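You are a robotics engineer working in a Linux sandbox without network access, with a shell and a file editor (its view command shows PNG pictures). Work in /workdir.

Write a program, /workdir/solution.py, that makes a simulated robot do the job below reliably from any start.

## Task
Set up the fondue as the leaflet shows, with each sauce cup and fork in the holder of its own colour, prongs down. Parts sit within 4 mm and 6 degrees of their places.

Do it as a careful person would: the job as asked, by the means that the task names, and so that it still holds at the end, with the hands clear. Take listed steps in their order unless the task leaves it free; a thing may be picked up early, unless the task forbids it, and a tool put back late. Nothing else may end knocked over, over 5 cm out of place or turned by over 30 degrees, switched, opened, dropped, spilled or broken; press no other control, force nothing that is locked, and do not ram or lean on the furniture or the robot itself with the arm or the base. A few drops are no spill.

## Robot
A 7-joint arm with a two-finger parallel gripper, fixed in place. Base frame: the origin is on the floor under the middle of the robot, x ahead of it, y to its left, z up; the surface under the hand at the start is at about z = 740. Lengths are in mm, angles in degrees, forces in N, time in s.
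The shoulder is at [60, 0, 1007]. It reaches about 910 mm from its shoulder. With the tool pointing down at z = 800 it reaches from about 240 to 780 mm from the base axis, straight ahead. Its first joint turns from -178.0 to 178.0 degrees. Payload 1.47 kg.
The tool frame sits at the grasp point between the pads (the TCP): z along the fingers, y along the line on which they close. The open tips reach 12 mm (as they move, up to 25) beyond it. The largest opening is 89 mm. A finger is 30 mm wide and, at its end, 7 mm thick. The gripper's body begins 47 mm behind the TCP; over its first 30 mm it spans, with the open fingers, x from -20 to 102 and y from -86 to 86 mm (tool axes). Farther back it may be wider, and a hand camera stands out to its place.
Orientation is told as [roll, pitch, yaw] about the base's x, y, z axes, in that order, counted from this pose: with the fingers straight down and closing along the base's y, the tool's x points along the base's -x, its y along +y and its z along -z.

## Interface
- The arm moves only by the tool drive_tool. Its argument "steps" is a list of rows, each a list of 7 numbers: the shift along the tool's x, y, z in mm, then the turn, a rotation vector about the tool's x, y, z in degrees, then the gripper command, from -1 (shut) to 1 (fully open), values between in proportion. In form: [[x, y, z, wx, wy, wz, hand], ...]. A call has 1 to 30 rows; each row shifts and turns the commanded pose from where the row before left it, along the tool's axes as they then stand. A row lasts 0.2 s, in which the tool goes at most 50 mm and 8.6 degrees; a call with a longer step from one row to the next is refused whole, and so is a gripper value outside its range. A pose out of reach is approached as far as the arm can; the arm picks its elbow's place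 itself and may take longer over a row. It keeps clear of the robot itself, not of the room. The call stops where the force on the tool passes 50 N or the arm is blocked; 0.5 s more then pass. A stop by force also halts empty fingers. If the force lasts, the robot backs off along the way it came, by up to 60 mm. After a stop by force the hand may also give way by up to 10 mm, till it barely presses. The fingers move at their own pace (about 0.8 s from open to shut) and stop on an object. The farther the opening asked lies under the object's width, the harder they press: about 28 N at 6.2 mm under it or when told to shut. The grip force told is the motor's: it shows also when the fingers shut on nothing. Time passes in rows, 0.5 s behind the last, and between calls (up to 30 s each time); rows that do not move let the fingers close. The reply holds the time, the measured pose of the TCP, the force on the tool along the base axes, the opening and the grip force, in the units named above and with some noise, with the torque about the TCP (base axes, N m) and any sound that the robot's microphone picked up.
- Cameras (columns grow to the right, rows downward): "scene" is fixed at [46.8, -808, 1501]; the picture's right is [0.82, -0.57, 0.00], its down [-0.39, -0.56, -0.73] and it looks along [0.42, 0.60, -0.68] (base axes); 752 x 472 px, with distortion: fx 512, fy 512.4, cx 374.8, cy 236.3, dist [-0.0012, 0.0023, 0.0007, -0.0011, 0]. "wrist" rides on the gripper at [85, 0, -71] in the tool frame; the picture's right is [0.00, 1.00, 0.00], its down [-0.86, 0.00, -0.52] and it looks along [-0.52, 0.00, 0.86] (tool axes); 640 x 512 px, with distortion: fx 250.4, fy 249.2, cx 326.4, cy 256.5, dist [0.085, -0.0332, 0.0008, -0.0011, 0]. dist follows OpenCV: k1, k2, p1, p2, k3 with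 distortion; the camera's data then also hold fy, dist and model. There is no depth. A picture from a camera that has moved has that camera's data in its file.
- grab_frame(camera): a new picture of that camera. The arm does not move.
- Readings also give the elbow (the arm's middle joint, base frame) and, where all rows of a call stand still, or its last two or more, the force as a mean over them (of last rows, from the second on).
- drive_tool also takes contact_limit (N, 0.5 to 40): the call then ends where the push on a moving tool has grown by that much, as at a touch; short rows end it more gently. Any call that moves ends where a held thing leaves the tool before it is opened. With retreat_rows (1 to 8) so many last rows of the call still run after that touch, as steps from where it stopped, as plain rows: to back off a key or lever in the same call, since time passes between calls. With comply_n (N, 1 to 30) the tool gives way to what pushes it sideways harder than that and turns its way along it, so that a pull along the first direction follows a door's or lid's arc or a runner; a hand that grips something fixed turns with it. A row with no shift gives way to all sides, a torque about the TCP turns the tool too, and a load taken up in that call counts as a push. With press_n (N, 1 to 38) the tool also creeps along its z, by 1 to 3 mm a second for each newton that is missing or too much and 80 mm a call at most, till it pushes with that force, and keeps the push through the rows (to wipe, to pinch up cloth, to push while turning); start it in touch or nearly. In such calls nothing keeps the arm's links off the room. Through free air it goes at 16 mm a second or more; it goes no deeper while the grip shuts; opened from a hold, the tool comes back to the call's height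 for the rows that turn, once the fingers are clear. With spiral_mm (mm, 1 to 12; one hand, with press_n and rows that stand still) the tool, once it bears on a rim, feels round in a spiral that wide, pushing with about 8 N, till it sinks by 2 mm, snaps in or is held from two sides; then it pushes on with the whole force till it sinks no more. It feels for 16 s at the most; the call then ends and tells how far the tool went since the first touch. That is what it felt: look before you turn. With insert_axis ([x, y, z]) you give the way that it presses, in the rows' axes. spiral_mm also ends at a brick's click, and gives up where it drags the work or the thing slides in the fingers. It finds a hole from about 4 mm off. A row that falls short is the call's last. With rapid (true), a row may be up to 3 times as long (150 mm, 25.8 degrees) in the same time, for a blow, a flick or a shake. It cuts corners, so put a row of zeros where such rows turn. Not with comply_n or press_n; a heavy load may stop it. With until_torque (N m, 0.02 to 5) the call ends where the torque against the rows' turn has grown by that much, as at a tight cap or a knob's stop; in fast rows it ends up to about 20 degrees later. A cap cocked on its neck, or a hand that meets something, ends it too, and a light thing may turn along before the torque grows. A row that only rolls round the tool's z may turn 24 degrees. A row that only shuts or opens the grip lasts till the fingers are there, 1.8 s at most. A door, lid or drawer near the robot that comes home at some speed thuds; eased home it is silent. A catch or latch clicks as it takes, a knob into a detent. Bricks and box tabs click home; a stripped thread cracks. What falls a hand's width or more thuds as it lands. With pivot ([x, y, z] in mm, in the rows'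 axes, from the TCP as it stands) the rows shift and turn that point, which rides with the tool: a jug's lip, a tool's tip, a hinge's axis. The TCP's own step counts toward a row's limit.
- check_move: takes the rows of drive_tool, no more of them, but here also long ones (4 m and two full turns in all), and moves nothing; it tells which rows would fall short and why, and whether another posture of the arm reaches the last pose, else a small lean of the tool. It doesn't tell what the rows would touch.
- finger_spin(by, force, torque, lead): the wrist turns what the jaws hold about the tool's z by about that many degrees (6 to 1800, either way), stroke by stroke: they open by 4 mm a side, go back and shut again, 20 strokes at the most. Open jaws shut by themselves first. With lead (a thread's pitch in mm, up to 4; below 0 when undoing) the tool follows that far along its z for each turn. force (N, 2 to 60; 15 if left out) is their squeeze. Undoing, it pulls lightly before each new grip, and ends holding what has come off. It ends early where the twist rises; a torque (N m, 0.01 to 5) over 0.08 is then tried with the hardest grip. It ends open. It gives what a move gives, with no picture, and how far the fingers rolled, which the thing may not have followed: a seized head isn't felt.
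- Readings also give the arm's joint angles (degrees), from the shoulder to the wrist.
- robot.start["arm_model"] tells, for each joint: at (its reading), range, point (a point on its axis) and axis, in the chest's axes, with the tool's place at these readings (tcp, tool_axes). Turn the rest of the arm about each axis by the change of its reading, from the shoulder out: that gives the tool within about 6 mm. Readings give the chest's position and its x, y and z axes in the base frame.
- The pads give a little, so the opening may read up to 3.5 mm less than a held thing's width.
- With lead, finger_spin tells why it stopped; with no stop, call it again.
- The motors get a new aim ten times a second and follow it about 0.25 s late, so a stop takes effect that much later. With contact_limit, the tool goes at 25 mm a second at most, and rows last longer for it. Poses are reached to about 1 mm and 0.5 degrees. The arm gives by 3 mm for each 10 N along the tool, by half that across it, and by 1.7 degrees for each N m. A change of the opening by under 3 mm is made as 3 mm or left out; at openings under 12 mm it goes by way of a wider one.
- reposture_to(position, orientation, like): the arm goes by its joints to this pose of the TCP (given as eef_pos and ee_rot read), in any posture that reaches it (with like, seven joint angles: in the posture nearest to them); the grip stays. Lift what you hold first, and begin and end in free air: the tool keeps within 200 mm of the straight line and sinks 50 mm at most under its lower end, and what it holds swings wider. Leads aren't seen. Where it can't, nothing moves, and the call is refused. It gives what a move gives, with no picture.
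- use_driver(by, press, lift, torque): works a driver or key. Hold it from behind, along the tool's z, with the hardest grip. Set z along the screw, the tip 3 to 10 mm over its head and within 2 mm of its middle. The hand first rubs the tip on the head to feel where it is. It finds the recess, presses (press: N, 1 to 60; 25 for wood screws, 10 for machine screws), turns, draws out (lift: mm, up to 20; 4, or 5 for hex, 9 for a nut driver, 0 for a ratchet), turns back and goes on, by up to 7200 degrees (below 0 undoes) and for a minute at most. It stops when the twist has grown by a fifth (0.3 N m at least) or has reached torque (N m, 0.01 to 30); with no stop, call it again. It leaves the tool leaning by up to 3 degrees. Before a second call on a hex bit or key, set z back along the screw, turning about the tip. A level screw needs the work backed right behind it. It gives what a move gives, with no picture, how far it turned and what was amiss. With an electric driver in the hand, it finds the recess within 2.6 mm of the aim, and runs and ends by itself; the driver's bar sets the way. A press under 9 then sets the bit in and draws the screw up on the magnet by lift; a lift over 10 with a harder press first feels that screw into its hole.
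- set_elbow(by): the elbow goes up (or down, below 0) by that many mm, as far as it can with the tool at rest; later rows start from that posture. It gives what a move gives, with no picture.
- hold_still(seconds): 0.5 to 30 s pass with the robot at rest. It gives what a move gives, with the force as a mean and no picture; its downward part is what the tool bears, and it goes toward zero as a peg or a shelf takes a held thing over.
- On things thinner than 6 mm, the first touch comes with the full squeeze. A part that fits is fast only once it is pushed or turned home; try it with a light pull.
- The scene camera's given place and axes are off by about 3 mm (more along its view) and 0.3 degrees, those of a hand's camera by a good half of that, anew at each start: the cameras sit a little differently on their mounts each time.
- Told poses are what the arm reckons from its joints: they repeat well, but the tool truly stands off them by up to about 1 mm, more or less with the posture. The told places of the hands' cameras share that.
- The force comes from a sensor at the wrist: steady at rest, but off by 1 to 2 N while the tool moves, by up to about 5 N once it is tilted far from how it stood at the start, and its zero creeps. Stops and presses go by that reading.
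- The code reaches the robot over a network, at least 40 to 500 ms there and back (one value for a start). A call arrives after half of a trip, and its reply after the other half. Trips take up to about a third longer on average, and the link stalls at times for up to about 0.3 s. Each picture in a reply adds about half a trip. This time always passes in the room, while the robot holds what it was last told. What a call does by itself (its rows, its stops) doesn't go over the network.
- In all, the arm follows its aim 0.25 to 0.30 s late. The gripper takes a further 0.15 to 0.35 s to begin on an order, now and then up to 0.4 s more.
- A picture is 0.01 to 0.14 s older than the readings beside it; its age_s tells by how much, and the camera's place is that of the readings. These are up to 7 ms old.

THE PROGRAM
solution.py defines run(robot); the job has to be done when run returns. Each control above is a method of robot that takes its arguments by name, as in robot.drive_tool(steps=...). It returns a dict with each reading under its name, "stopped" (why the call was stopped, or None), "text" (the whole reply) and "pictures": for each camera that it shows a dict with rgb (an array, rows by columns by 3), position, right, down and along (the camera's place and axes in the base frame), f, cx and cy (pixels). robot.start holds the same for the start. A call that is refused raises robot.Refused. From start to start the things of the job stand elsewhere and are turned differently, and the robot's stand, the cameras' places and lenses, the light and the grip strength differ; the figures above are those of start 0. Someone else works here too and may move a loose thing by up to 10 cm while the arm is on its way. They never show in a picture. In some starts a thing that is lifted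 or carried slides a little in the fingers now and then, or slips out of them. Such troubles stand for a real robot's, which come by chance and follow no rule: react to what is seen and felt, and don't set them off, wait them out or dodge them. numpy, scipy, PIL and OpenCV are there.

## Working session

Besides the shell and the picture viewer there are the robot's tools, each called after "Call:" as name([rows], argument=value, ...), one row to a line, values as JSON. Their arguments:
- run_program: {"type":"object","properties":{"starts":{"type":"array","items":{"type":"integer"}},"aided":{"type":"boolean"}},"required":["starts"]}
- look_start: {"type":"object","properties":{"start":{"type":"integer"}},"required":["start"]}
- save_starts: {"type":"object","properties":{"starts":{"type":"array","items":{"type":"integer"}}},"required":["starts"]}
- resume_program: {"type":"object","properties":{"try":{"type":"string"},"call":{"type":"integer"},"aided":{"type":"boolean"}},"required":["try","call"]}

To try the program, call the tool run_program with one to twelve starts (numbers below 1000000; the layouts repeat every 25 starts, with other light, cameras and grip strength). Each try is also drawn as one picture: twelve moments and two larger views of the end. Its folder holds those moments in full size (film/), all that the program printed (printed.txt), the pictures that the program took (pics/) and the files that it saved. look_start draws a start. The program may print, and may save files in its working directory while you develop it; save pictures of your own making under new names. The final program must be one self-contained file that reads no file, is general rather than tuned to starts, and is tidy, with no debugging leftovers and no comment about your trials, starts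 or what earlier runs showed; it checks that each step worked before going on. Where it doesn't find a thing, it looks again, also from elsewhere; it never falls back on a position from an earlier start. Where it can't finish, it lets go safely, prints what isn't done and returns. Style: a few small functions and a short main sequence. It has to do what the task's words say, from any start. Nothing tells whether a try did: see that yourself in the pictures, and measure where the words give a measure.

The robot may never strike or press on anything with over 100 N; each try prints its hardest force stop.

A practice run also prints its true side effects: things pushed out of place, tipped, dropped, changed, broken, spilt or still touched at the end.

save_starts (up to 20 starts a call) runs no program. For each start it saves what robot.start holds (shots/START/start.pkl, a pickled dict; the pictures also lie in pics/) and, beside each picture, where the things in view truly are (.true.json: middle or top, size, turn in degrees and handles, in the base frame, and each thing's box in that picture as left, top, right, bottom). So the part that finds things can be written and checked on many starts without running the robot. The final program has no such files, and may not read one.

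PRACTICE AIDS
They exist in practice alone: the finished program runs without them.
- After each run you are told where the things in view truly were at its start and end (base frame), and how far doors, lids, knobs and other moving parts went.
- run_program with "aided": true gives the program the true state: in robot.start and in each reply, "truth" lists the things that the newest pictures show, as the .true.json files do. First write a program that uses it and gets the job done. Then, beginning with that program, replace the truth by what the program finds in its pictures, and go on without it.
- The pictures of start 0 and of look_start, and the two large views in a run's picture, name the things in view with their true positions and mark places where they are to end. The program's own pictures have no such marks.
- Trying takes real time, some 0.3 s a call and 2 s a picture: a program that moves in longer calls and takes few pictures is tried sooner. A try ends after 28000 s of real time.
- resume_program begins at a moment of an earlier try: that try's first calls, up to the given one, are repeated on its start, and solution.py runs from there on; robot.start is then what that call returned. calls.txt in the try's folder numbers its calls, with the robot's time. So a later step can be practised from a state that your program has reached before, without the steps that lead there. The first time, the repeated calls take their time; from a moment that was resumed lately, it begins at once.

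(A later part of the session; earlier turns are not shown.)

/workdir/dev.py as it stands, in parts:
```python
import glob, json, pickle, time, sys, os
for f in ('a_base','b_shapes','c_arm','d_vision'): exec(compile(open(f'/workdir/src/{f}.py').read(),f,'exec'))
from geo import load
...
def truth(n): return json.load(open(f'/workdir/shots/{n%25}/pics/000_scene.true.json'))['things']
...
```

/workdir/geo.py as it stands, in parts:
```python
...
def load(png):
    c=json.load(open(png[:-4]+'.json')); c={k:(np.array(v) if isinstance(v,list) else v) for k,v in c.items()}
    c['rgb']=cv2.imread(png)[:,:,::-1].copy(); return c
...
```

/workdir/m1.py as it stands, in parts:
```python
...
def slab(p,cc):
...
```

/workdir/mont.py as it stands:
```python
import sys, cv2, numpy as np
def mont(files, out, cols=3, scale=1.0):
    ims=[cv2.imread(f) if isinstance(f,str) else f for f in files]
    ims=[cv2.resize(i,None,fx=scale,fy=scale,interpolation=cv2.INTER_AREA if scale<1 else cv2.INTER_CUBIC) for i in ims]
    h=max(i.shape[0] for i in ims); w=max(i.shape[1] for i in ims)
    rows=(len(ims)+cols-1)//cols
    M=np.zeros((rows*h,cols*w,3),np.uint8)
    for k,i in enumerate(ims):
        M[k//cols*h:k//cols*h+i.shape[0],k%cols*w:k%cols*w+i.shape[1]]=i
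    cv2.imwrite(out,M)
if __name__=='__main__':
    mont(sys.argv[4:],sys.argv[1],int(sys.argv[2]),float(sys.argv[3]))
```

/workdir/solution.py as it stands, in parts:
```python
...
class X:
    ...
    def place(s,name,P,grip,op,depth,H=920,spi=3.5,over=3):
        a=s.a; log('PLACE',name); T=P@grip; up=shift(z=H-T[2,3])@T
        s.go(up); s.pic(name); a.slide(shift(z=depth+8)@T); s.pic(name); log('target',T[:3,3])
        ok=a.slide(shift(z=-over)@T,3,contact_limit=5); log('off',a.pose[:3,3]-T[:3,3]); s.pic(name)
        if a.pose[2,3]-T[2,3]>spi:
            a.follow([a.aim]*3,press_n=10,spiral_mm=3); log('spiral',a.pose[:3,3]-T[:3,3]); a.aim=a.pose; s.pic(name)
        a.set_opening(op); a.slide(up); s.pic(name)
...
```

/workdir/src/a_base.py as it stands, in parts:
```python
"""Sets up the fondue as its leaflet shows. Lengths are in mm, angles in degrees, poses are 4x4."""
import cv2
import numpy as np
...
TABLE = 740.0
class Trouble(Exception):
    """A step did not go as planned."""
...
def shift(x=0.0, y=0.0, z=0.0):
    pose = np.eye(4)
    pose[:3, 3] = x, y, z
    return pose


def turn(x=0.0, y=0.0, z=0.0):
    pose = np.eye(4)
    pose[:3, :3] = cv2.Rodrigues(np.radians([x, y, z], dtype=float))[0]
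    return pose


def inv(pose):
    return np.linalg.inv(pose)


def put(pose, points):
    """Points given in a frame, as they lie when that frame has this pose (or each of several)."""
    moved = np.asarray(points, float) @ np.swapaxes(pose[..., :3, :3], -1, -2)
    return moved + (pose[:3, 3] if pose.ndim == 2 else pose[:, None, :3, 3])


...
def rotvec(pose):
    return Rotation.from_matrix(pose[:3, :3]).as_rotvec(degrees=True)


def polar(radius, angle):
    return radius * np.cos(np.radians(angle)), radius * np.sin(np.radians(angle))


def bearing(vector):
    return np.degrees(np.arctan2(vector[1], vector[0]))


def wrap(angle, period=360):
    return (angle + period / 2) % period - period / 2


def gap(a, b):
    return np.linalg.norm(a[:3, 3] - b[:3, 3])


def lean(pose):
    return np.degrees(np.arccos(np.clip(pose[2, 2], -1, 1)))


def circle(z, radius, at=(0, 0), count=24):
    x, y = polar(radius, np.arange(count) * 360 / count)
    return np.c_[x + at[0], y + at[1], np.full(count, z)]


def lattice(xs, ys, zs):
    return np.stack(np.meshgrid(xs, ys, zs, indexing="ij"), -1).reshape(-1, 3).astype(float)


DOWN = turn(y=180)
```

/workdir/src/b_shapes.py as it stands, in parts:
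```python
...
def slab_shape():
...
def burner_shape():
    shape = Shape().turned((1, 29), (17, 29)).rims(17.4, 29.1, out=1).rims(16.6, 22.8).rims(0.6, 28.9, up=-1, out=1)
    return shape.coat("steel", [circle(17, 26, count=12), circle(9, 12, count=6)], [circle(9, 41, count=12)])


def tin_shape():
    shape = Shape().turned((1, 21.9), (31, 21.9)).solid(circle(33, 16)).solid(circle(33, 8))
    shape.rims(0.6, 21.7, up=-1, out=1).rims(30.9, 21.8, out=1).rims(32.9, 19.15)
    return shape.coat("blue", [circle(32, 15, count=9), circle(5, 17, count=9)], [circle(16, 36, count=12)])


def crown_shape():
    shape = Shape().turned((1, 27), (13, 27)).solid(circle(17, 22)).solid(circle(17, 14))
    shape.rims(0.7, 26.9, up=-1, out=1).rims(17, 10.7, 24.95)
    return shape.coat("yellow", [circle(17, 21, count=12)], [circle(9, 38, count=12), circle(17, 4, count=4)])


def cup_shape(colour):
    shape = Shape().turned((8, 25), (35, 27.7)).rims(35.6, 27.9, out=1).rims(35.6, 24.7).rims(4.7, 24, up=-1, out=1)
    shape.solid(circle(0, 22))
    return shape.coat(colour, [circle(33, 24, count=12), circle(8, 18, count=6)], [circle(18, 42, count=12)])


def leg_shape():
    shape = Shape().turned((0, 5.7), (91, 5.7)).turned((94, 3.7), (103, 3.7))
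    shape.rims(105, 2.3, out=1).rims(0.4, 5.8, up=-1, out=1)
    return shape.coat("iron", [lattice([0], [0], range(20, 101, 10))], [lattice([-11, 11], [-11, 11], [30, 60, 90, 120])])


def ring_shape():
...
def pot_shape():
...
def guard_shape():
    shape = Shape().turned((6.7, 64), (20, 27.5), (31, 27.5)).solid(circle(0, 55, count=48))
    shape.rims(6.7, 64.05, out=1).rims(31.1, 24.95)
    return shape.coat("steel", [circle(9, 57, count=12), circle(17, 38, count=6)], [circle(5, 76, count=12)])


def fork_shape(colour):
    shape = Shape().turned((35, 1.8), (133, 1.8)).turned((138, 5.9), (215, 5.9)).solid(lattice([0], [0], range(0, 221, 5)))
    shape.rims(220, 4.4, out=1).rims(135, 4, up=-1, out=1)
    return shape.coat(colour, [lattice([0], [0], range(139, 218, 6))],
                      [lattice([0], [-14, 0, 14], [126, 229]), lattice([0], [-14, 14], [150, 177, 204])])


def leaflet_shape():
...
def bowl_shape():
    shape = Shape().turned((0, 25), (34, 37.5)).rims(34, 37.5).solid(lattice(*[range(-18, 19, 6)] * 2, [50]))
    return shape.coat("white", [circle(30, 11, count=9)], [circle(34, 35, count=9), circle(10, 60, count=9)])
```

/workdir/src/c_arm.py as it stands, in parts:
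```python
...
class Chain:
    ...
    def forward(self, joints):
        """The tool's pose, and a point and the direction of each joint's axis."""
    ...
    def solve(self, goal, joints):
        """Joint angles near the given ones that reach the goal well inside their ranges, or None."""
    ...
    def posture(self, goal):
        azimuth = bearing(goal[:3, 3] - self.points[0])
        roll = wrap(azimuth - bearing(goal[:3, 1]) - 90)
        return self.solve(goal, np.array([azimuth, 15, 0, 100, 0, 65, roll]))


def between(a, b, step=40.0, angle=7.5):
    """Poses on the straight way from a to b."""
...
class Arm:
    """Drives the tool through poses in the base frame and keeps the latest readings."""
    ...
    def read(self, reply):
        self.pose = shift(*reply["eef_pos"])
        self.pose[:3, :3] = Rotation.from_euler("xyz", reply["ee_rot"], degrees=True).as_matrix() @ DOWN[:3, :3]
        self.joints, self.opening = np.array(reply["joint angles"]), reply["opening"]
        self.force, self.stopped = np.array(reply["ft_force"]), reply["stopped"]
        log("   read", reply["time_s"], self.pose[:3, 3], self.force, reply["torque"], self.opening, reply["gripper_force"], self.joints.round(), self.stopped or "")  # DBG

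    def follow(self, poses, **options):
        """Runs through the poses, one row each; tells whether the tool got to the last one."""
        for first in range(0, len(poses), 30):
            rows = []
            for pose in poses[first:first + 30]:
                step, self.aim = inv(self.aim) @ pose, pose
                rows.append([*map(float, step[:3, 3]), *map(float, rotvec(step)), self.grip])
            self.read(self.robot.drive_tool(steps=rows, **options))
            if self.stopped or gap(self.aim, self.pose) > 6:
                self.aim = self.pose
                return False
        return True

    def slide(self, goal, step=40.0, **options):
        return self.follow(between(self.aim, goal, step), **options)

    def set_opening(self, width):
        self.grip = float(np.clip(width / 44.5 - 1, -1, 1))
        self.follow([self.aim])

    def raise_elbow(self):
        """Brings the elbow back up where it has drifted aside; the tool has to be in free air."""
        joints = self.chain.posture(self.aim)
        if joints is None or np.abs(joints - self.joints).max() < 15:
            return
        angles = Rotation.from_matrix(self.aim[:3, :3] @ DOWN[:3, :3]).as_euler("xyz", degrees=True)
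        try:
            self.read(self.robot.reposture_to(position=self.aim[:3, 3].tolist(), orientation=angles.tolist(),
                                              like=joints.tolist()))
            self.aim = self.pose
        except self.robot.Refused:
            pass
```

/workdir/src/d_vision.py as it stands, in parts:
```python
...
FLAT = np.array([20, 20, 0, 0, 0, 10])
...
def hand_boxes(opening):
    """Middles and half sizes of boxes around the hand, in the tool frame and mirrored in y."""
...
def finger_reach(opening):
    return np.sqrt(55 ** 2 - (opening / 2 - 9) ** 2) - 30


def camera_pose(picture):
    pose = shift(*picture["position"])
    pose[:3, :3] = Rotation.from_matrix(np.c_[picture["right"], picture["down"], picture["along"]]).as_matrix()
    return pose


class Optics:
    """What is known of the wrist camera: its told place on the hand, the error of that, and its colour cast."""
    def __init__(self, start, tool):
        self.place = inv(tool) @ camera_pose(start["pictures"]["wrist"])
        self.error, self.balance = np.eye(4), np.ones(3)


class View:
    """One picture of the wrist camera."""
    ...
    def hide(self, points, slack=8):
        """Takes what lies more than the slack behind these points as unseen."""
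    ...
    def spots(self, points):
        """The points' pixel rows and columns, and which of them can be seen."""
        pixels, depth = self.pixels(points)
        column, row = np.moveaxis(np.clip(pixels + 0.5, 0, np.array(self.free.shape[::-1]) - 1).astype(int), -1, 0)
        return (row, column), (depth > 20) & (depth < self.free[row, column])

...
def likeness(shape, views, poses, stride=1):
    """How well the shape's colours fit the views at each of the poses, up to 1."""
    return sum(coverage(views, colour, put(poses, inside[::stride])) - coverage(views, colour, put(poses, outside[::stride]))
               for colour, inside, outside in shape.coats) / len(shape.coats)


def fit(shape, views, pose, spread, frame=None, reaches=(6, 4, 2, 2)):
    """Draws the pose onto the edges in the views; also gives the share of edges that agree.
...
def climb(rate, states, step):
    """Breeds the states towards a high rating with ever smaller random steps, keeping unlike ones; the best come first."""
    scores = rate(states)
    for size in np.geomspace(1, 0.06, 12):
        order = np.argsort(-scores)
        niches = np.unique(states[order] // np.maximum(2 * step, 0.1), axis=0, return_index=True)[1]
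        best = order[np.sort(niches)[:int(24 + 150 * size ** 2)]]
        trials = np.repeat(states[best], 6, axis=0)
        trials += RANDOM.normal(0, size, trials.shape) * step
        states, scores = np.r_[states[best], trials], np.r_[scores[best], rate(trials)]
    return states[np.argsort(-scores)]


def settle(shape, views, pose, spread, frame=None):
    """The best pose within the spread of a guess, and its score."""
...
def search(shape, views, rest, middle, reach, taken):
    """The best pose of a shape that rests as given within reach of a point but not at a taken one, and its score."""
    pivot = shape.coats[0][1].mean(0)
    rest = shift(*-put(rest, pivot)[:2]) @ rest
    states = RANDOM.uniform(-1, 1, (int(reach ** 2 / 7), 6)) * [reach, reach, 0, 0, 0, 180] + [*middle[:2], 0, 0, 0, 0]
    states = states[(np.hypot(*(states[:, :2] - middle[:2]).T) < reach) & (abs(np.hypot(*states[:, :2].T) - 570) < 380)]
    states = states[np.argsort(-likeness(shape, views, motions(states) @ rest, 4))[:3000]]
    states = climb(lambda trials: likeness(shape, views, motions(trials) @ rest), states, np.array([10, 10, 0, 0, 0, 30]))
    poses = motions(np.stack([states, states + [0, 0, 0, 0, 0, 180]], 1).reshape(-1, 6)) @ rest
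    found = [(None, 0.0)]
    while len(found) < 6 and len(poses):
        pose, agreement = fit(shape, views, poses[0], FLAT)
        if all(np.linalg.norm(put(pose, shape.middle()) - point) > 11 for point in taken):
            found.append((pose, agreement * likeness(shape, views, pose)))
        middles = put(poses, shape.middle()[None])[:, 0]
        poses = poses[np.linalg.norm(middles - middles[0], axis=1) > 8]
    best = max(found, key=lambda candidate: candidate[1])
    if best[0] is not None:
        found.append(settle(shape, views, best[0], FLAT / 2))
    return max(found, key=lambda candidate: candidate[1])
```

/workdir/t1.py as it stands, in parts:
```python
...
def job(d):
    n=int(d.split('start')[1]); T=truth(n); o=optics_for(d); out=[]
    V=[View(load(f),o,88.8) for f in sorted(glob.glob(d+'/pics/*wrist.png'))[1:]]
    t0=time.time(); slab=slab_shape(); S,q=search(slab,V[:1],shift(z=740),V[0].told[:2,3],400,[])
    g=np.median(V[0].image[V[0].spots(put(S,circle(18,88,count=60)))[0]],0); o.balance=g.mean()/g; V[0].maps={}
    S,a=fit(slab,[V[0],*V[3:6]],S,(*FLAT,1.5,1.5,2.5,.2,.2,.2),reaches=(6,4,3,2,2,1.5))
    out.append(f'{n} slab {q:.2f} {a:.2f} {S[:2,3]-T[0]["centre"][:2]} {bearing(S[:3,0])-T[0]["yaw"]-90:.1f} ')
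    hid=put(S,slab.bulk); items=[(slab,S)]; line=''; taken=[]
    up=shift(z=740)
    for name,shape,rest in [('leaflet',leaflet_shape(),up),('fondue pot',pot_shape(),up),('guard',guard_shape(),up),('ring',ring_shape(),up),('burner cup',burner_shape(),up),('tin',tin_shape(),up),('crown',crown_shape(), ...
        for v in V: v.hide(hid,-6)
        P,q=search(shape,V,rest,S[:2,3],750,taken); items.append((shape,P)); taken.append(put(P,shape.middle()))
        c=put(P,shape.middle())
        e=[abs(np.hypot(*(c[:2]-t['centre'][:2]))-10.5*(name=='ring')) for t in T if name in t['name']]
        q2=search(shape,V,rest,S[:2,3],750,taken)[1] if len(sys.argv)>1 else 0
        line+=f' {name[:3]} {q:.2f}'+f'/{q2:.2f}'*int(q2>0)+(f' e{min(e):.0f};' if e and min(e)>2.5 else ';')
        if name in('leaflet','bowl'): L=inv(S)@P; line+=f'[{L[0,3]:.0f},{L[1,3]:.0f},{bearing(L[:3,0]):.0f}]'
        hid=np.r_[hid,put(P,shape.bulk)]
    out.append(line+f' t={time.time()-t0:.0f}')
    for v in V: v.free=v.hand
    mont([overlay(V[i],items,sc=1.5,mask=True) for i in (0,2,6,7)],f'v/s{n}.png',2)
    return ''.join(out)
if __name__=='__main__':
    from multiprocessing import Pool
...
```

```bash
cd /workdir && python3 - <<'E'
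s=open('src/d_vision.py').read()
a=s.index("    found = [(None, 0.0)]")
s=s[:a]+'''    found = []
    while len(found) < 6 and len(poses):
        pose, agreement = fit(shape, views, poses[0], FLAT)
        found.append((pose, agreement * likeness(shape, views, pose)))
        middles = put(poses, shape.middle()[None])[:, 0]
        poses = poses[np.linalg.norm(middles - middles[0], axis=1) > 8]

    def worth(candidate):
        return candidate[1] * all(np.linalg.norm(put(candidate[0], shape.middle()) - point) > 11 for point in taken)

    best = max(found, key=worth)
    best = max(best, settle(shape, views, best[0], FLAT / 2), key=worth)
    return best[0], worth(best)
'''
s=s.replace("int(24 + 150 * size ** 2)","int(24 + 250 * size ** 2)")
open('src/d_vision.py','w').write(s)

s=open('src/c_arm.py').read()
a=s.index("    def follow(")
s=s[:a]+'''    def follow(self, poses, **options):
        """Runs through the poses, one row each; tells whether the tool got to the last one."""
        for first in range(0, len(poses), 30):
            rows, start = [], self.aim
            for pose in poses[first:first + 30]:
                step, self.aim = inv(self.aim) @ pose, pose
                rows.append([*map(float, step[:3, 3]), *map(float, rotvec(step)), self.grip])
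            self.read(self.robot.drive_tool(steps=rows, **options))
            if self.stopped or gap(self.aim, self.pose) > 6:
                self.aim = min(between(start, self.aim, 0.3), key=lambda pose: gap(pose, self.pose))
                self.aim = self.aim if gap(self.aim, self.pose) < 2 else self.pose
                return False
        return True

    def slide(self, goal, step=30.0, **options):
        return self.follow(between(self.aim, goal, step), **options)

    def lift(self, height):
        return height == 0 or self.slide(shift(z=height) @ self.aim, 12.0 if height < 60 else 20.0)

    def swing(self, goal, joints):
        """Goes by the joints to the goal, in the given posture; tells whether the tool got there."""
        angles = Rotation.from_matrix(goal[:3, :3] @ DOWN[:3, :3]).as_euler("xyz", degrees=True)
        self.read(self.robot.reposture_to(position=goal[:3, 3].tolist(), orientation=angles.tolist(), like=joints.tolist()))
        arrived = not self.stopped and gap(goal, self.pose) < 3
        self.aim = goal if arrived else self.pose
        return arrived

    def set_opening(self, width):
        self.grip = float(np.clip(width / 44.5 - 1, -1, 1))
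        self.follow([self.aim])
'''
s=s.replace('''        log("   read", reply["time_s"], self.pose[:3, 3], self.force, reply["torque"], self.opening, reply["gripper_force"], self.joints.round(), self.stopped or "")  # DBG''',
'''        log("   read", reply["time_s"], self.pose[:3, 3], reply["ft_force"], self.opening, self.joints.round(), (self.stopped or "")[:70], SOUND(reply))  # DBG''')
s=s.replace('''        self.force, self.stopped = np.array(reply["ft_force"]), reply["stopped"]''','''        self.stopped = reply["stopped"]''')
s=s.replace("Rotation.from_matrix(goal[:3, :3] @ DOWN[:3, :3]).as_euler","Rotation.from_matrix(goal[:3, :3] @ DOWN[:3, :3]).as_euler")
open('src/c_arm.py','w').write(s)
E
cat > src/e_bench.py <<'E'


# ---------------------------------------------------------------- the things on the table

@dataclass(eq=False)
class Thing:
    name: str
    shape: Shape
    seat: np.ndarray = None  # where it belongs, in the slab's frame
    width: float = 0  # between the fingers
    grips: list = ()  # tool poses in its own frame, the best first
    period: int = 15  # it is the same after a turn by this much
    rest: np.ndarray = None  # how it is laid out, if not upright on the table
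    mount: np.ndarray = None  # bulk of what it is laid out in
    pose: np.ndarray = None
    seated: bool = False


def grips(width, low, pitches=(0, 20, -20), sides=(0,), turns=(0,)):
    """Tool poses whose finger tips come down to the height low, about the axis or on a wall to its side."""
    poses = []
    for pitch, angle, side in product(pitches, turns, sides):
        slant = np.sin(np.radians(pitch))
        tips = turn(z=angle + 180 * (side < 0)) @ shift(-8 * slant, side, low + 15 * abs(slant))
        poses.append(tips @ turn(y=pitch) @ shift(z=finger_reach(width)) @ DOWN)
    return poses


def fondue_parts():
    """The parts in the leaflet's order."""
    block = np.vstack([circle(16, radius) for radius in (20, 28, 35)])
    rack = np.r_[lattice([7], range(-24, 25, 6), [193, 199, 205]), lattice([4], range(-24, 25, 6), [50, 55, 60])]
    return [
        Thing("burner cup", burner_shape(), shift(z=18), 57.6, grips(58, 4)),
        Thing("fuel tin", tin_shape(), shift(z=22), 43.5, grips(44, 17)),
        Thing("burner crown", crown_shape(), shift(z=40.5), 53.6, grips(54, 3.5)),
        *(Thing(f"{colour} sauce cup", cup_shape(colour), shift(*at, 18), 55.2, grips(55, 16))
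          for colour, at in HOLDERS.items()),
        *(Thing("iron leg", leg_shape(), shift(*at, 18), 12, grips(12, 64), rest=shift(z=6), mount=block)
          for at in SOCKETS),
        Thing("pot ring", ring_shape(), shift(z=109.7), 10.4, grips(10, 2.5, (0, 10, -10), (50, -50), (90, 70, 110)), 120),
        Thing("fondue pot", pot_shape(), shift(z=120) @ turn(z=90), 6.7,
              grips(7, 44, (0, 15, -15), (58.5, -58.5), (0, 25, -25, 45, -45)), 180),
        Thing("splash guard", guard_shape(), shift(z=188), 55.2, grips(55, 19.5)),
        *(Thing(f"{colour} fondue fork", fork_shape(colour), shift(*at, 18), 11.5, grips(12, 141, (75, 90, 60)),
                rest=shift(z=22) @ turn(y=-90), mount=rack) for colour, at in TUBES.items())]


class Ground:
    """Height map of the table and of what stands on it."""

    def __init__(self, points):
        self.heights = {0: np.full((1100, 1100), TABLE, np.float32)}
        np.maximum.at(self.heights[0], self.cells(points), points[:, 2])

    @staticmethod
    def cells(points):
        return tuple((points[:, :2].T / 2 + 550).astype(int).clip(0, 1099))

    def rise(self, points, margin):
        """How far the points have to go up to clear everything within the margin around them."""
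        if margin not in self.heights:
            disc = cv2.getStructuringElement(cv2.MORPH_ELLIPSE, (margin + 1, margin + 1))
            self.heights[margin] = cv2.dilate(self.heights[0], disc)
        return (self.heights[margin][self.cells(points)] - points[:, 2]).max()


class Bench:
    """The robot, and what it knows of the table."""

    def __init__(self, robot):
        self.robot, self.arm = robot, Arm(robot)
        self.optics = Optics(robot.start, self.arm.pose)
        self.slab, self.parts = Thing("slab", slab_shape()), fondue_parts()
        self.others = [Thing("leaflet", leaflet_shape()), Thing("bowl", bowl_shape())]
        self.fixed = np.vstack([circle(1080, radius, self.arm.chain.points[0], 90) for radius in range(10, 110, 10)])
        self.held = self.grip = None

    def known(self, without=None):
        things = [self.slab, *self.others, *self.parts]
        return [thing for thing in things if thing.pose is not None and thing is not without]

    def bulk(self, without=None):
        return np.vstack([np.zeros((0, 3)), *(put(thing.pose, thing.shape.bulk) for thing in self.known(without))])

    def ground(self, without=None):
        points = [self.fixed, self.bulk(without)]
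        if self.slab.pose is not None:
            points += [put(self.slab.pose, circle(SLAB_TOP, radius, count=150)) for radius in range(0, 144, 6)]
        return Ground(np.vstack(points))

    def look(self):
        reply = self.robot.grab_frame(camera="wrist")
        TRUTH(reply)  # DBG
        return View(reply["pictures"]["wrist"], self.optics, self.arm.opening)

    def move_slab(self, pose):
        for part in self.parts:
            if part.seated:
                part.pose = pose @ inv(self.slab.pose) @ part.pose
        self.slab.pose = pose
E
cat > src/f_plan.py <<'E'


# ---------------------------------------------------------------- planning

CLEARANCE = 22
LIFTS = (0, 20, 40, 65, 95, 130, 170, 220, 280)
BALL = np.vstack([circle(-55 * np.cos(angle), 55 * np.sin(angle), count=12) for angle in (0.4, 0.9, 1.4)])


def hand_points(opening):
    half = np.vstack([lattice(*(np.linspace(a, b, int((b - a) / 9) + 2) for a, b in box)) for box in hand_boxes(opening)])
    return np.r_[half, half * [1, -1, 1]]


def body_points(chain, joints, hand):
    """The underside of the forearm and the wrist, and the given points of the hand, at these joint angles."""
    tool, pivots, _ = chain.forward(joints)
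    spine = [pivots[3], pivots[5], *put(tool, [[0, 0, -247], [0, 0, -190]])]
    middles = np.vstack([np.linspace(a, b, count) for a, b, count in zip(spine, spine[1:], (14, 4, 3))])
    return np.r_[(middles[:, None] + BALL).reshape(-1, 3), put(tool, hand)]


def best_turn(bench, ground, part, pose, grip):
    """Of the poses that are alike for the part, the one with most room and ease for this grip, and its cost."""
    chain, hand, options = bench.arm.chain, hand_points(part.width + 22), []
    for angle in range(0, 360, part.period):
        turned = pose @ turn(z=angle)
        tool = turned @ grip
        crowded = [ground.rise(put(tool, hand), margin) > 0 for margin in (4, 8, 14, 24)]
        if not crowded[0]:
            twist = abs(wrap(bearing(tool[:3, 1]) - bearing(tool[:3, 3]) + 90))
            options.append((np.dot(crowded, [0, 2, 1, 0.3]) + (twist / 150) ** 2 + (1 + tool[2, 2]) * 3, turned))
    for cost, turned in sorted(options, key=lambda option: option[0]):
        joints = chain.posture(turned @ grip)
        if joints is not None and ground.rise(body_points(chain, joints, hand[:0]), 14) < 0:
            if chain.solve(shift(z=130) @ turned @ grip, joints) is not None:
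                return cost, turned
    return np.inf, None


def choose_grip(bench, part):
    """The grip that suits both the part as it stands and its seat."""
    ground, plans = bench.ground(without=part), []
    for rank, grip in enumerate(part.grips):
        penalty = 1.5 * rank / len(part.grips)
        if all(penalty < plan[0] for plan in plans):
            taking, turned = best_turn(bench, ground, part, part.pose, grip)
            if turned is not None:
                placing = best_turn(bench, ground, part, bench.slab.pose @ part.seat, grip)[0]
                plans.append((penalty + taking + placing, turned, grip))
    cost, turned, grip = min(plans, key=lambda plan: plan[0], default=(np.inf, None, None))
    log("  plan", part.name, cost, [round(float(p[0]), 1) for p in plans])  # DBG
    if cost == np.inf:
        raise Trouble(f"there is no room to grip the {part.name}")
    part.pose = turned
    return grip


def outfit(bench):
    """Points of the hand and of what it holds, in the tool's frame."""
    hand = hand_points(bench.arm.opening)
    return hand if bench.held is None else np.r_[hand, put(inv(bench.grip), bench.held.shape.bulk)]


def above(bench, ground, tool):
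    """The tool pose, raised till the hand and its load are clear of everything."""
    return shift(z=max(0, ground.rise(put(tool, outfit(bench)), 16) + CLEARANCE + 2)) @ tool


def route(bench, ground, goal):
    """The least lifts at both ends with which the arm swings freely to the goal, and its posture there; or None."""
    chain, hand, ends = bench.arm.chain, outfit(bench), []
    for pose, joints in ((bench.arm.aim, bench.arm.joints), (goal, chain.posture(goal))):
        raised = [(lift, chain.solve(shift(z=lift) @ pose, joints)) for lift in LIFTS if joints is not None]
        ends.append([end for end in raised if end[1] is not None])
    for (up, first), (down, last) in sorted(product(*ends), key=lambda pair: pair[0][0] + pair[1][0]):
        way = np.linspace(first, last, int(abs(last - first) @ [0.5, 0.5, 0.3, 0.4, 0.2, 0.2, 0.1]) + 2)
        if all(ground.rise(body_points(chain, joints, hand), 16) < 4 - CLEARANCE for joints in way):
            return up, down, last
    return None


def travel(bench, tool, detour=True):
    """Takes the hand over everything to just above the tool pose."""
    arm, ground = bench.arm, bench.ground(without=bench.held)
    arrived = arm.lift(above(bench, ground, arm.aim)[2, 3] - arm.aim[2, 3])
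    goal = above(bench, ground, tool)
    way = route(bench, ground, goal)
    log("  travel", goal[:3, 3], way and way[:2], way and way[2].round())  # DBG
    if way is None and detour:
        azimuth = bearing(goal[:3, 3] + arm.aim[:3, 3])
        travel(bench, shift(*polar(430, azimuth), 1120) @ turn(z=azimuth + 180) @ DOWN, False)
        return travel(bench, tool, False)
    if way is None:
        raise Trouble("there is no free way for the arm")
    up, down, joints = way
    if not (arrived and arm.lift(up) and arm.swing(shift(z=down) @ goal, joints) and arm.lift(-down)):
        raise Trouble("the arm was stopped on its way")
E
cat > src/g_job.py <<'E'


# ---------------------------------------------------------------- finding things

SURE = 0.24
# Camera stations: place in the slab's frame, heading and tilt of the hand.
OVER_SLAB = [(10, 70, 270, 270, 15), (70, 0, 270, 180, 15), (10, -70, 270, 90, 15)]
OVER_TABLE = [(40, 200, 370, 110, 15), (80, 330, 370, 200, 15), (20, -260, 370, 250, 15), (70, -350, 370, 170, 15)]


def look_from(bench, frame, x, y, z, heading, tilt):
    """A view from a station given in a frame, or from as near to it as the arm reaches."""
    tool = frame @ shift(x, y, z) @ turn(z=heading) @ turn(y=tilt) @ DOWN @ shift(*-bench.optics.place[:3, 3])
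    for _ in range(15):
        if bench.arm.chain.posture(tool) is not None:
            break
        tool = shift(*polar(20 * np.sign(500 - np.hypot(*tool[:2, 3])), bearing(tool[:3, 3]))) @ tool
    travel(bench, tool)
    return bench.look()


def look_around(bench, point, height=300):
    """Views of a point of the table from the robot's side and from both flanks."""
    frame = shift(*point[:2], TABLE) @ turn(z=bearing(point))
    for station in ((0, 0, height, 180, 18), (-30, 80, height, 250, 15), (-30, -80, height, 110, 15)):
        yield look_from(bench, frame, *station)


def spot(bench, thing, views, middle, reach):
    """Searches the views for the thing and notes its pose; tells whether it was found."""
    taken = [put(other.pose, other.shape.middle()) for other in bench.known(without=thing)]
    for view in views:
        view.hide(bench.bulk(without=thing), -6)
    rest = shift(z=TABLE) @ (np.eye(4) if thing.rest is None else thing.rest)
    pose, score = search(thing.shape, views, rest, middle, reach, taken)
    log("  spot", thing.name, len(views), reach, score, ERR(thing, pose))  # DBG
    if score > SURE:
        thing.pose = pose
    return score > SURE


def find(bench, thing, middle):
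    """Looks for the thing near a point, and then all over the table."""
    bench.arm.set_opening(89)
    views = []
    for view in look_around(bench, middle):
        views.append(view)
        if spot(bench, thing, views, middle, 160):
            return
    for station in OVER_TABLE * (bench.slab.pose is not None):
        views.append(look_from(bench, bench.slab.pose @ shift(-40, 0, 20), *station))
    if not spot(bench, thing, views, middle, 900):
        raise Trouble(f"the {thing.name} is nowhere to be seen")


def find_slab(bench):
    """Finds the slab, and takes the camera's colour cast from it; gives the views used."""
    scene = bench.robot.start["pictures"]["scene"]
    middle = np.array(scene["position"]) + np.array(scene["along"]) * (TABLE - scene["position"][2]) / scene["along"][2]
    bench.arm.lift(max(0, 1060 - bench.arm.pose[2, 3]))
    views = []
    for aside in (0, 25, -25):
        views.append(look_from(bench, shift(z=TABLE) @ turn(z=bearing(middle) + aside), 560, 0, 400, 180, 18))
        if spot(bench, bench.slab, views, middle, 500):
            stone = np.median(views[-1].image[views[-1].spots(put(bench.slab.pose, circle(SLAB_TOP, 88, count=60)))[0]], 0)
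            bench.optics.balance = stone.mean() / stone
            for view in views:
                view.maps = {}
            return views
    raise Trouble("the slab is nowhere to be seen")


def survey(bench):
    """Finds everything on the table, and how the camera truly sits on the hand."""
    slab, (leaflet, bowl) = bench.slab, bench.others
    views = find_slab(bench)
    views += [look_from(bench, slab.pose, *station) for station in OVER_TABLE]
    if not spot(bench, leaflet, views, slab.pose[:3, 3], 600):
        find(bench, leaflet, put(slab.pose, [150, 0, 0]))
    close = [views[0]] + [look_from(bench, slab.pose, *station) for station in OVER_SLAB]
    views += close[1:]
    close[0].free = close[0].hand
    slab.pose, a = fit(slab.shape, close, slab.pose, (*FLAT, 1.5, 1.5, 2.5, 0.2, 0.2, 0.2), reaches=(6, 4, 3, 2, 2, 1.5))
    log("SLAB", a, ERR(slab, slab.pose), bench.optics.error[:3, 3], rotvec(bench.optics.error))  # DBG
    for thing in 2 * [*sorted(bench.parts, key=lambda part: -len(part.shape.bulk)), bowl]:
        if thing.pose is None:
            spot(bench, thing, views, slab.pose[:3, 3], 750)
    for part in bench.parts:
        if part.pose is None:
            find(bench, part, slab.pose[:3, 3])
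        if part.mount is not None:
            bench.fixed = np.r_[bench.fixed, put(part.pose, part.mount)]


def refit(bench, thing, view, spread, frame=None):
    """The thing's pose near the noted one in a view, or None if it does not show there."""
    view.hide(bench.bulk(without=thing))
    pose, score = settle(thing.shape, [view], thing.pose, np.array(spread), frame)
    log("  refit", thing.name, score, "moved", (pose - thing.pose)[:3, 3], rotvec(pose @ inv(thing.pose)), ERR(thing, pose))  # DBG
    DRAW(view, thing, pose)  # DBG
    return pose if score > 0.15 else None


# ---------------------------------------------------------------- the steps

FEELING = [(0, 0), *(polar(1.6, angle) for angle in (0, 180, 60, 240, 120, 300)),
           *(polar(3.3, angle) for angle in range(0, 360, 45))]


def approach(bench, part):
    """Brings the open hand over the part, as last seen from there; gives the grip."""
    for _ in range(5):
        grip = choose_grip(bench, part)
        planned = part.pose
        bench.arm.set_opening(part.width + 22)
        travel(bench, planned @ grip)
        view = bench.look()
        pose = refit(bench, part, view, (3, 3, 0.7, 0, 0, 3 if part.period > 15 or part.rest is not None else 0))
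        if pose is None:
            find(bench, part, put(planned, part.shape.middle()))
            continue
        part.pose = pose
        if gap(planned @ grip, pose @ grip) < 6:
            return grip
    raise Trouble(f"the {part.name} does not stay in sight")


def pick(bench, part):
    arm = bench.arm
    grip = approach(bench, part)
    tool = part.pose @ grip
    arm.slide(shift(z=arm.aim[2, 3] - tool[2, 3]) @ tool)
    if not arm.slide(tool, 5, contact_limit=5):
        raise Trouble(f"the fingers met something beside the {part.name}")
    arm.set_opening(0)
    bench.held, bench.grip, part.seated = part, inv(part.pose) @ arm.pose, False
    check_hold(bench)


def check_hold(bench):
    if abs(bench.arm.opening - bench.held.width) > 3:
        raise Trouble(f"the {bench.held.name} is not in the fingers")


def measure(bench):
    """Sees how the held part lies in the fingers, and where the slab is."""
    part, view = bench.held, bench.look()
    part.pose = view.tool @ inv(bench.grip)
    thin = part.width == 12 or part.width == 11.5
    spread = (1.5, 0.5, 3, 0.3, 0.3, 0.3) if thin else (2.5, 0.7, 3.5, 1.5, 3, 1.5)
    pose = refit(bench, part, view, spread, view.tool @ shift(z=12))
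    if pose is not None:
        part.pose, bench.grip = pose, inv(pose) @ view.tool
    pose = refit(bench, bench.slab, view, (1.5, 1.5, 0.7, 0, 0, 0.4))
    if pose is not None:
        bench.move_slab(pose)


def insert(bench, part):
    """Carries the held part to its seat and feels it in."""
    arm = bench.arm
    seat = best_turn(bench, bench.ground(without=part), part, bench.slab.pose @ part.seat, bench.grip)[1]
    if seat is None:
        raise Trouble(f"there is no room to set the {part.name} down")
    seat = inv(bench.slab.pose) @ seat
    travel(bench, bench.slab.pose @ seat @ bench.grip)
    for count, offset in enumerate(FEELING):
        check_hold(bench)
        if count % 4 < 2:
            measure(bench)
        tool = shift(*offset) @ bench.slab.pose @ seat @ bench.grip
        arm.slide(shift(z=arm.aim[2, 3] - tool[2, 3]) @ tool)
        touched = not arm.slide(shift(z=-5) @ tool, 3, contact_limit=4)
        log("  feel", part.name, count, touched, arm.pose[:3, 3] - tool[:3, 3])  # DBG
        if arm.pose[2, 3] - tool[2, 3] < 2.5:
            check_hold(bench)
            return
        arm.lift(7)
    raise Trouble(f"the {part.name} does not go into its seat")


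def release(bench):
    """Opens the fingers and takes the hand up, clear of everything."""
    arm, part = bench.arm, bench.held
    part.pose, bench.held = arm.pose @ inv(bench.grip), None
    arm.set_opening(part.width + 18)
    arm.lift(above(bench, bench.ground(), arm.aim)[2, 3] - arm.aim[2, 3])


def confirm(bench, part):
    pose = refit(bench, part, bench.look(), (1.5, 1.5, 1.5, 1.5, 1.5, 1))
    if pose is None:
        log("  UNSEEN", part.name)  # DBG
    else:
        part.pose = pose
    seat = bench.slab.pose @ part.seat
    log("  confirm", part.name, put(part.pose, part.shape.middle()) - put(seat, part.shape.middle()), lean(part.pose), "TRUE", SEATERR(bench, part))  # DBG
    part.seated = True


def install(bench, part):
    """Puts one part into its seat, starting over where something goes wrong."""
    for _ in range(4):
        log("PART", part.name)  # DBG
        try:
            pick(bench, part)
            insert(bench, part)
            release(bench)
            confirm(bench, part)
            return
        except (Trouble, bench.robot.Refused) as trouble:
            print(f"{part.name}: {trouble}")
            log("TROUBLE", trouble)  # DBG
            if bench.held is not None:
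                if abs(bench.arm.opening - part.width) < 3:
                    bench.arm.slide(shift(z=-200) @ bench.arm.aim, 4, contact_limit=4)
                release(bench)
                bench.arm.slide(shift(z=1) @ bench.arm.aim)
                try:  # DBG
                    find(bench, part, put(part.pose, part.shape.middle()))
                except Trouble:  # DBG
                    log("LOST", part.name, _TRUTH)  # DBG
                    part.pose = None  # DBG
                    return  # DBG


def run(robot):
    bench = Bench(robot)
    survey(bench)
    for part in bench.parts:
        install(bench, part)
    look_from(bench, bench.slab.pose, 0, 0, 420, 180, 18)
    for part in bench.parts: log("END", part.name, SEATERR(bench, part))  # DBG
E
cat > src/dbg.py <<'E'
np.set_printoptions(precision=1, suppress=True, linewidth=200)
_LOG = open("log.txt", "w")
_TRUTH = []
_N = [0]
def log(*a):
    print(*[round(float(x), 2) if isinstance(x, (float, np.floating)) else x for x in a], file=_LOG, flush=True)
def SOUND(reply):
    return " ".join(l for l in reply.get("text", "").split("\n") if "sound" in l.lower() or "thud" in l)[:80]
def TRUTH(reply):
    _N[0] += 1
    _TRUTH[:] = reply.get("truth", [])
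    log("  look", _N[0])
def _true(thing, c):
    T = [t for t in _TRUTH if thing.name in t["name"]]
    return min(T, key=lambda t: np.linalg.norm(c - t["centre"])) if T else None
def _centre(thing, pose):
    h = {"slab": 88, "burner cup": 17.6, "fuel tin": 32.5, "burner crown": 17, "iron leg": 105, "pot ring": 16, "fondue pot": 74, "splash guard": 32}.get(thing.name, 220 if "fork" in thing.name else 36)
    return put(pose, [0, 0, h / 2])
def _off(thing, pose):
    c = _centre(thing, pose); t = _true(thing, c)
    if t is None: return None, None
    e = np.array(t["centre"], float)
    if "ring" in thing.name: e[:2] -= polar(10.5, t["yaw"] + 90)
    return c - e, t
def ERR(thing, pose):
    d, t = _off(thing, pose)
    return "" if t is None else f"err {d} tilt {lean(pose):.1f}/{t['tilt']}"
def SEATERR(bench, part):
    d, t = _off(part, bench.slab.pose @ part.seat)
    return "" if t is None else f"{-d} tilt {t['tilt']} yaw {wrap(t['yaw'] - bearing(bench.slab.pose[:3, 0])):.0f}"
def DRAW(view, thing, pose):
    import pickle
    with open("fits.pkl", "ab") as f:
        pickle.dump((_N[0], thing.name, pose, view.optics.error, view.optics.balance, view.told), f)
E
sed -i 's/^import cv2$/from dataclasses import dataclass\nfrom itertools import product\n\nimport cv2/' src/a_base.py
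cat > build.sh <<'E'
#!/bin/bash
# dev build: with debug; "final" strips it
cd /workdir
if [ "$1" = final ]; then cat src/[a-h]_*.py | grep -v '# DBG' > solution.py; else cat src/a_base.py src/dbg.py src/[b-h]_*.py > solution.py; fi
python3 -m py_compile solution.py && wc -l solution.py
E
chmod +x build.sh; ./build.sh; sed -i "s/for f in ('a_base','b_shapes','c_arm','d_vision')/for f in ('a_base','b_shapes','c_arm','d_vision','e_bench','f_plan','g_job')/" dev.py; python3 - <<'E'
import pickle
s=pickle.load(open('/workdir/shots/0/start.pkl','rb')); print({k:(v if k not in('pictures','text','truth') else '') for k,v in s.items()})
E
```

```text
1033 solution.py
{'stopped': None, 'text': '', 'time_s': 0.0, 'eef_pos': [391.0, 20.4, 1065.7], 'ee_rot': [0.0, 0.1, 0.1], 'ft_force': [0.0, 0.0, 0.0], 'torque': [0.0, 0.0, 0.0], 'opening': 88.8, 'gripper_force': 0.1, 'joint angles': [73.9, -49.7, -45.3, 125.1, -32.9, 94.0, -141.8], 'elbow': [41.0, -202.0, 1224.9], 'chest position': [-0.1, 0.2, 1007.1], 'chest axes': [[1.0, 0.0004, 0.0], [-0.0004, 1.0, 0.0], [0.0, 0.0, 1.0]], 'pictures': '', 'arm_model': {'at': [73.9, -49.72, -45.34, 125.08, -32.89, 93.95, -141.84], 'range': [[-175.0, 175.0], [-116.0, 118.0], [-175.0, 175.0], [-3.0, 181.0], [-175.0, 175.0], [-95.0, 178.0], [-175.0, 175.0]], 'point': [[60.0, 0.0, 0.0], [60.0, 0.0, 0.0], [-2.0, -214.8, 189.4], [40.5, -202.2, 217.6], [331.6, -26.6, 305.5], [331.6, -26.6, 305.5], [391.2, 20.4, 208.4]], 'axis': [[0.0, 0.0, 1.0], [-0.9608, 0.2772, 0.0], [-0.2115, -0.733, 0.6465], [-0.5479, 0.6367, 0.5426], [0.7839, 0.6172, 0.0673], [-0.6187, 0.7856, 0.001], [-0.0019, -0.0002, -1.0]], 'slides': [False, False, False, False, False, False, False], 'tcp': [390.9, 20.3, 58.6], 'tool_axes': [[-1.0, -0.001, 0.0019], [-0.001, 1.0, -0.0002], [-0.0019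, -0.0002, -1.0]]}}
```

```bash
cd /workdir && cat > t4.py <<'E'
from dev import *
import dev
LEAF={1:(259,19,6),3:(274,-81,-3),5:(242,-2,5),6:(203,-26,-1),10:(275,-49,-4),11:(271,25,-4),14:(261,-28,3),17:(296,-90,-4),18:(270,25,-3),19:(267,8,7),21:(236,-11,-1),23:(304,-109,-3)}
class FakeArm(Arm):
    def follow(s,poses,**o):
        s.aim=s.pose=poses[-1]; q=s.chain.solve(s.pose,s.joints)
        if q is None: s.notes.append('IKFAIL')
        else: s.joints=q
        s.opening=max((s.grip+1)*44.5,s.w); return True
    def swing(s,goal,q): s.aim=s.pose=goal; s.joints=q; s.notes.append(int(goal[2,3])); return True
def world(n):
    class R: start=pickle.load(open(f'shots/{n}/start.pkl','rb')); Refused=KeyError
    b=Bench(R); b.arm=FakeArm(R); b.arm.notes=[]; b.arm.w=0; T=truth(n)
    S=b.slab.pose=shift(*T[0]['centre'][:2],740)@turn(z=T[0]['yaw']+90)
    u,v,a=LEAF.get(n,(235,-20,0)); b.others[0].pose=S@shift(u,v)@turn(z=a)
    used=set(); F={t['name']:t for t in T if 'fork' in t['name']}
    for p in b.parts:
        if 'fork' in p.name:
            c0,c1=[np.array(F[k+' fondue fork']['centre']) for k in('blue','yellow')]; c=c0+(c1-c0)*['blue','yellow','red','green'].index(p.name.split()[0])
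            p.pose=shift(*c)@turn(z=F['blue fondue fork']['yaw']+90)@shift(x=110)@turn(y=-90)
        else:
            i=next(i for i,t in enumerate(T) if t['name']==p.name and i not in used); used.add(i); t=T[i]
            p.pose=shift(*t['centre'][:2],t['foot_top_z'][0])@turn(z=t['yaw']+90*('pot' not in p.name or 'ring' in p.name))@shift(x=-10.5*('ring' in p.name))
        if p.mount is not None: b.fixed=np.r_[b.fixed,put(p.pose,p.mount)]
    return b
def job(n):
    b=world(n); a=b.arm; out=f'{n}:'; t0=time.time(); b.look=lambda:None
    try:
        for st in OVER_TABLE+OVER_SLAB: look_from(b,b.slab.pose,*st)
    except Trouble as e: out+=' SURVEY '+str(e)
    for p in b.parts:
        a.notes=[]
        try:
            g=choose_grip(b,p); a.w=0; a.set_opening(p.width+22); travel(b,p.pose@g); a.slide(p.pose@g); a.w=p.width; a.set_opening(0); b.held,b.grip=p,g
            c1=best_turn(b,b.ground(p),p,p.pose,g)[0]
            c2,seat=best_turn(b,b.ground(p),p,b.slab.pose@p.seat,g); travel(b,seat@g); a.slide(seat@g); release(b)
            k=[i for i,x in enumerate(p.grips) if x is g][0]
            if k or c1>1.5 or c2>2.5+2*('fork' in p.name) or len(a.notes)!=2 or (len(sys.argv)>1): out+=f' {p.name[:3]}{p.name[-2:]} g{k} {c1:.1f} {c2:.1f} {a.notes};'
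        except Trouble as e: out+=f' !!{p.name} {e};'; b.held=None
        p.pose=b.slab.pose@p.seat
    return out+f' t={time.time()-t0:.0f}'
if __name__=='__main__':
    from multiprocessing import Pool
    cv2.setNumThreads(0)
    for r in Pool(2).imap(job,[int(x) for x in sys.argv[1:]] or range(25)): print(r,flush=True)
E
export OMP_NUM_THREADS=1; time python3 t4.py 0; time python3 t4.py
```

```text
multiprocessing.pool.RemoteTraceback: 
"""
Traceback (most recent call last):
  File "/workdir/t4.py", line 27, in job
    b=world(n); a=b.arm; out=f'{n}:'; t0=time.time(); b.look=lambda:None
  File "/workdir/t4.py", line 13, in world
    b=Bench(R); b.arm=FakeArm(R); b.arm.notes=[]; b.arm.w=0; T=truth(n)
  File "e_bench", line 72, in __init__
  File "c_arm", line 61, in __init__
  File "c_arm", line 69, in read
NameError: name 'SOUND' is not defined
"""

The above exception was the direct cause of the following exception:

Traceback (most recent call last):
  File "/workdir/t4.py", line 45, in <module>
    for r in Pool(2).imap(job,[int(x) for x in sys.argv[1:]] or range(25)): print(r,flush=True)
             ~~~~~~~~~~~~^^^^^^^^^^^^^^^^^^^^^^^^^^^^^^^^^^^^^^^^^^^^^^^^^
NameError: name 'SOUND' is not defined

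real	0m0.631s
user	0m0.356s
sys	0m0.122s
multiprocessing.pool.RemoteTraceback: 
"""
Traceback (most recent call last):
  File "/workdir/t4.py", line 27, in job
    b=world(n); a=b.arm; out=f'{n}:'; t0=time.time(); b.look=lambda:None
  File "/workdir/t4.py", line 13, in world
    b=Bench(R); b.arm=FakeArm(R); b.arm.notes=[]; b.arm.w=0; T=truth(n)
  File "e_bench", line 72, in __init__
  File "c_arm", line 61, in __init__
  File "c_arm", line 69, in read
NameError: name 'SOUND' is not defined
"""

The above exception was the direct cause of the following exception:

Traceback (most recent call last):
  File "/workdir/t4.py", line 45, in <module>
    for r in Pool(2).imap(job,[int(x) for x in sys.argv[1:]] or range(25)): print(r,flush=True)
             ~~~~~~~~~~~~^^^^^^^^^^^^^^^^^^^^^^^^^^^^^^^^^^^^^^^^^^^^^^^^^
NameError: name 'SOUND' is not defined

real	0m0.353s
user	0m0.302s
sys	0m0.054s
```

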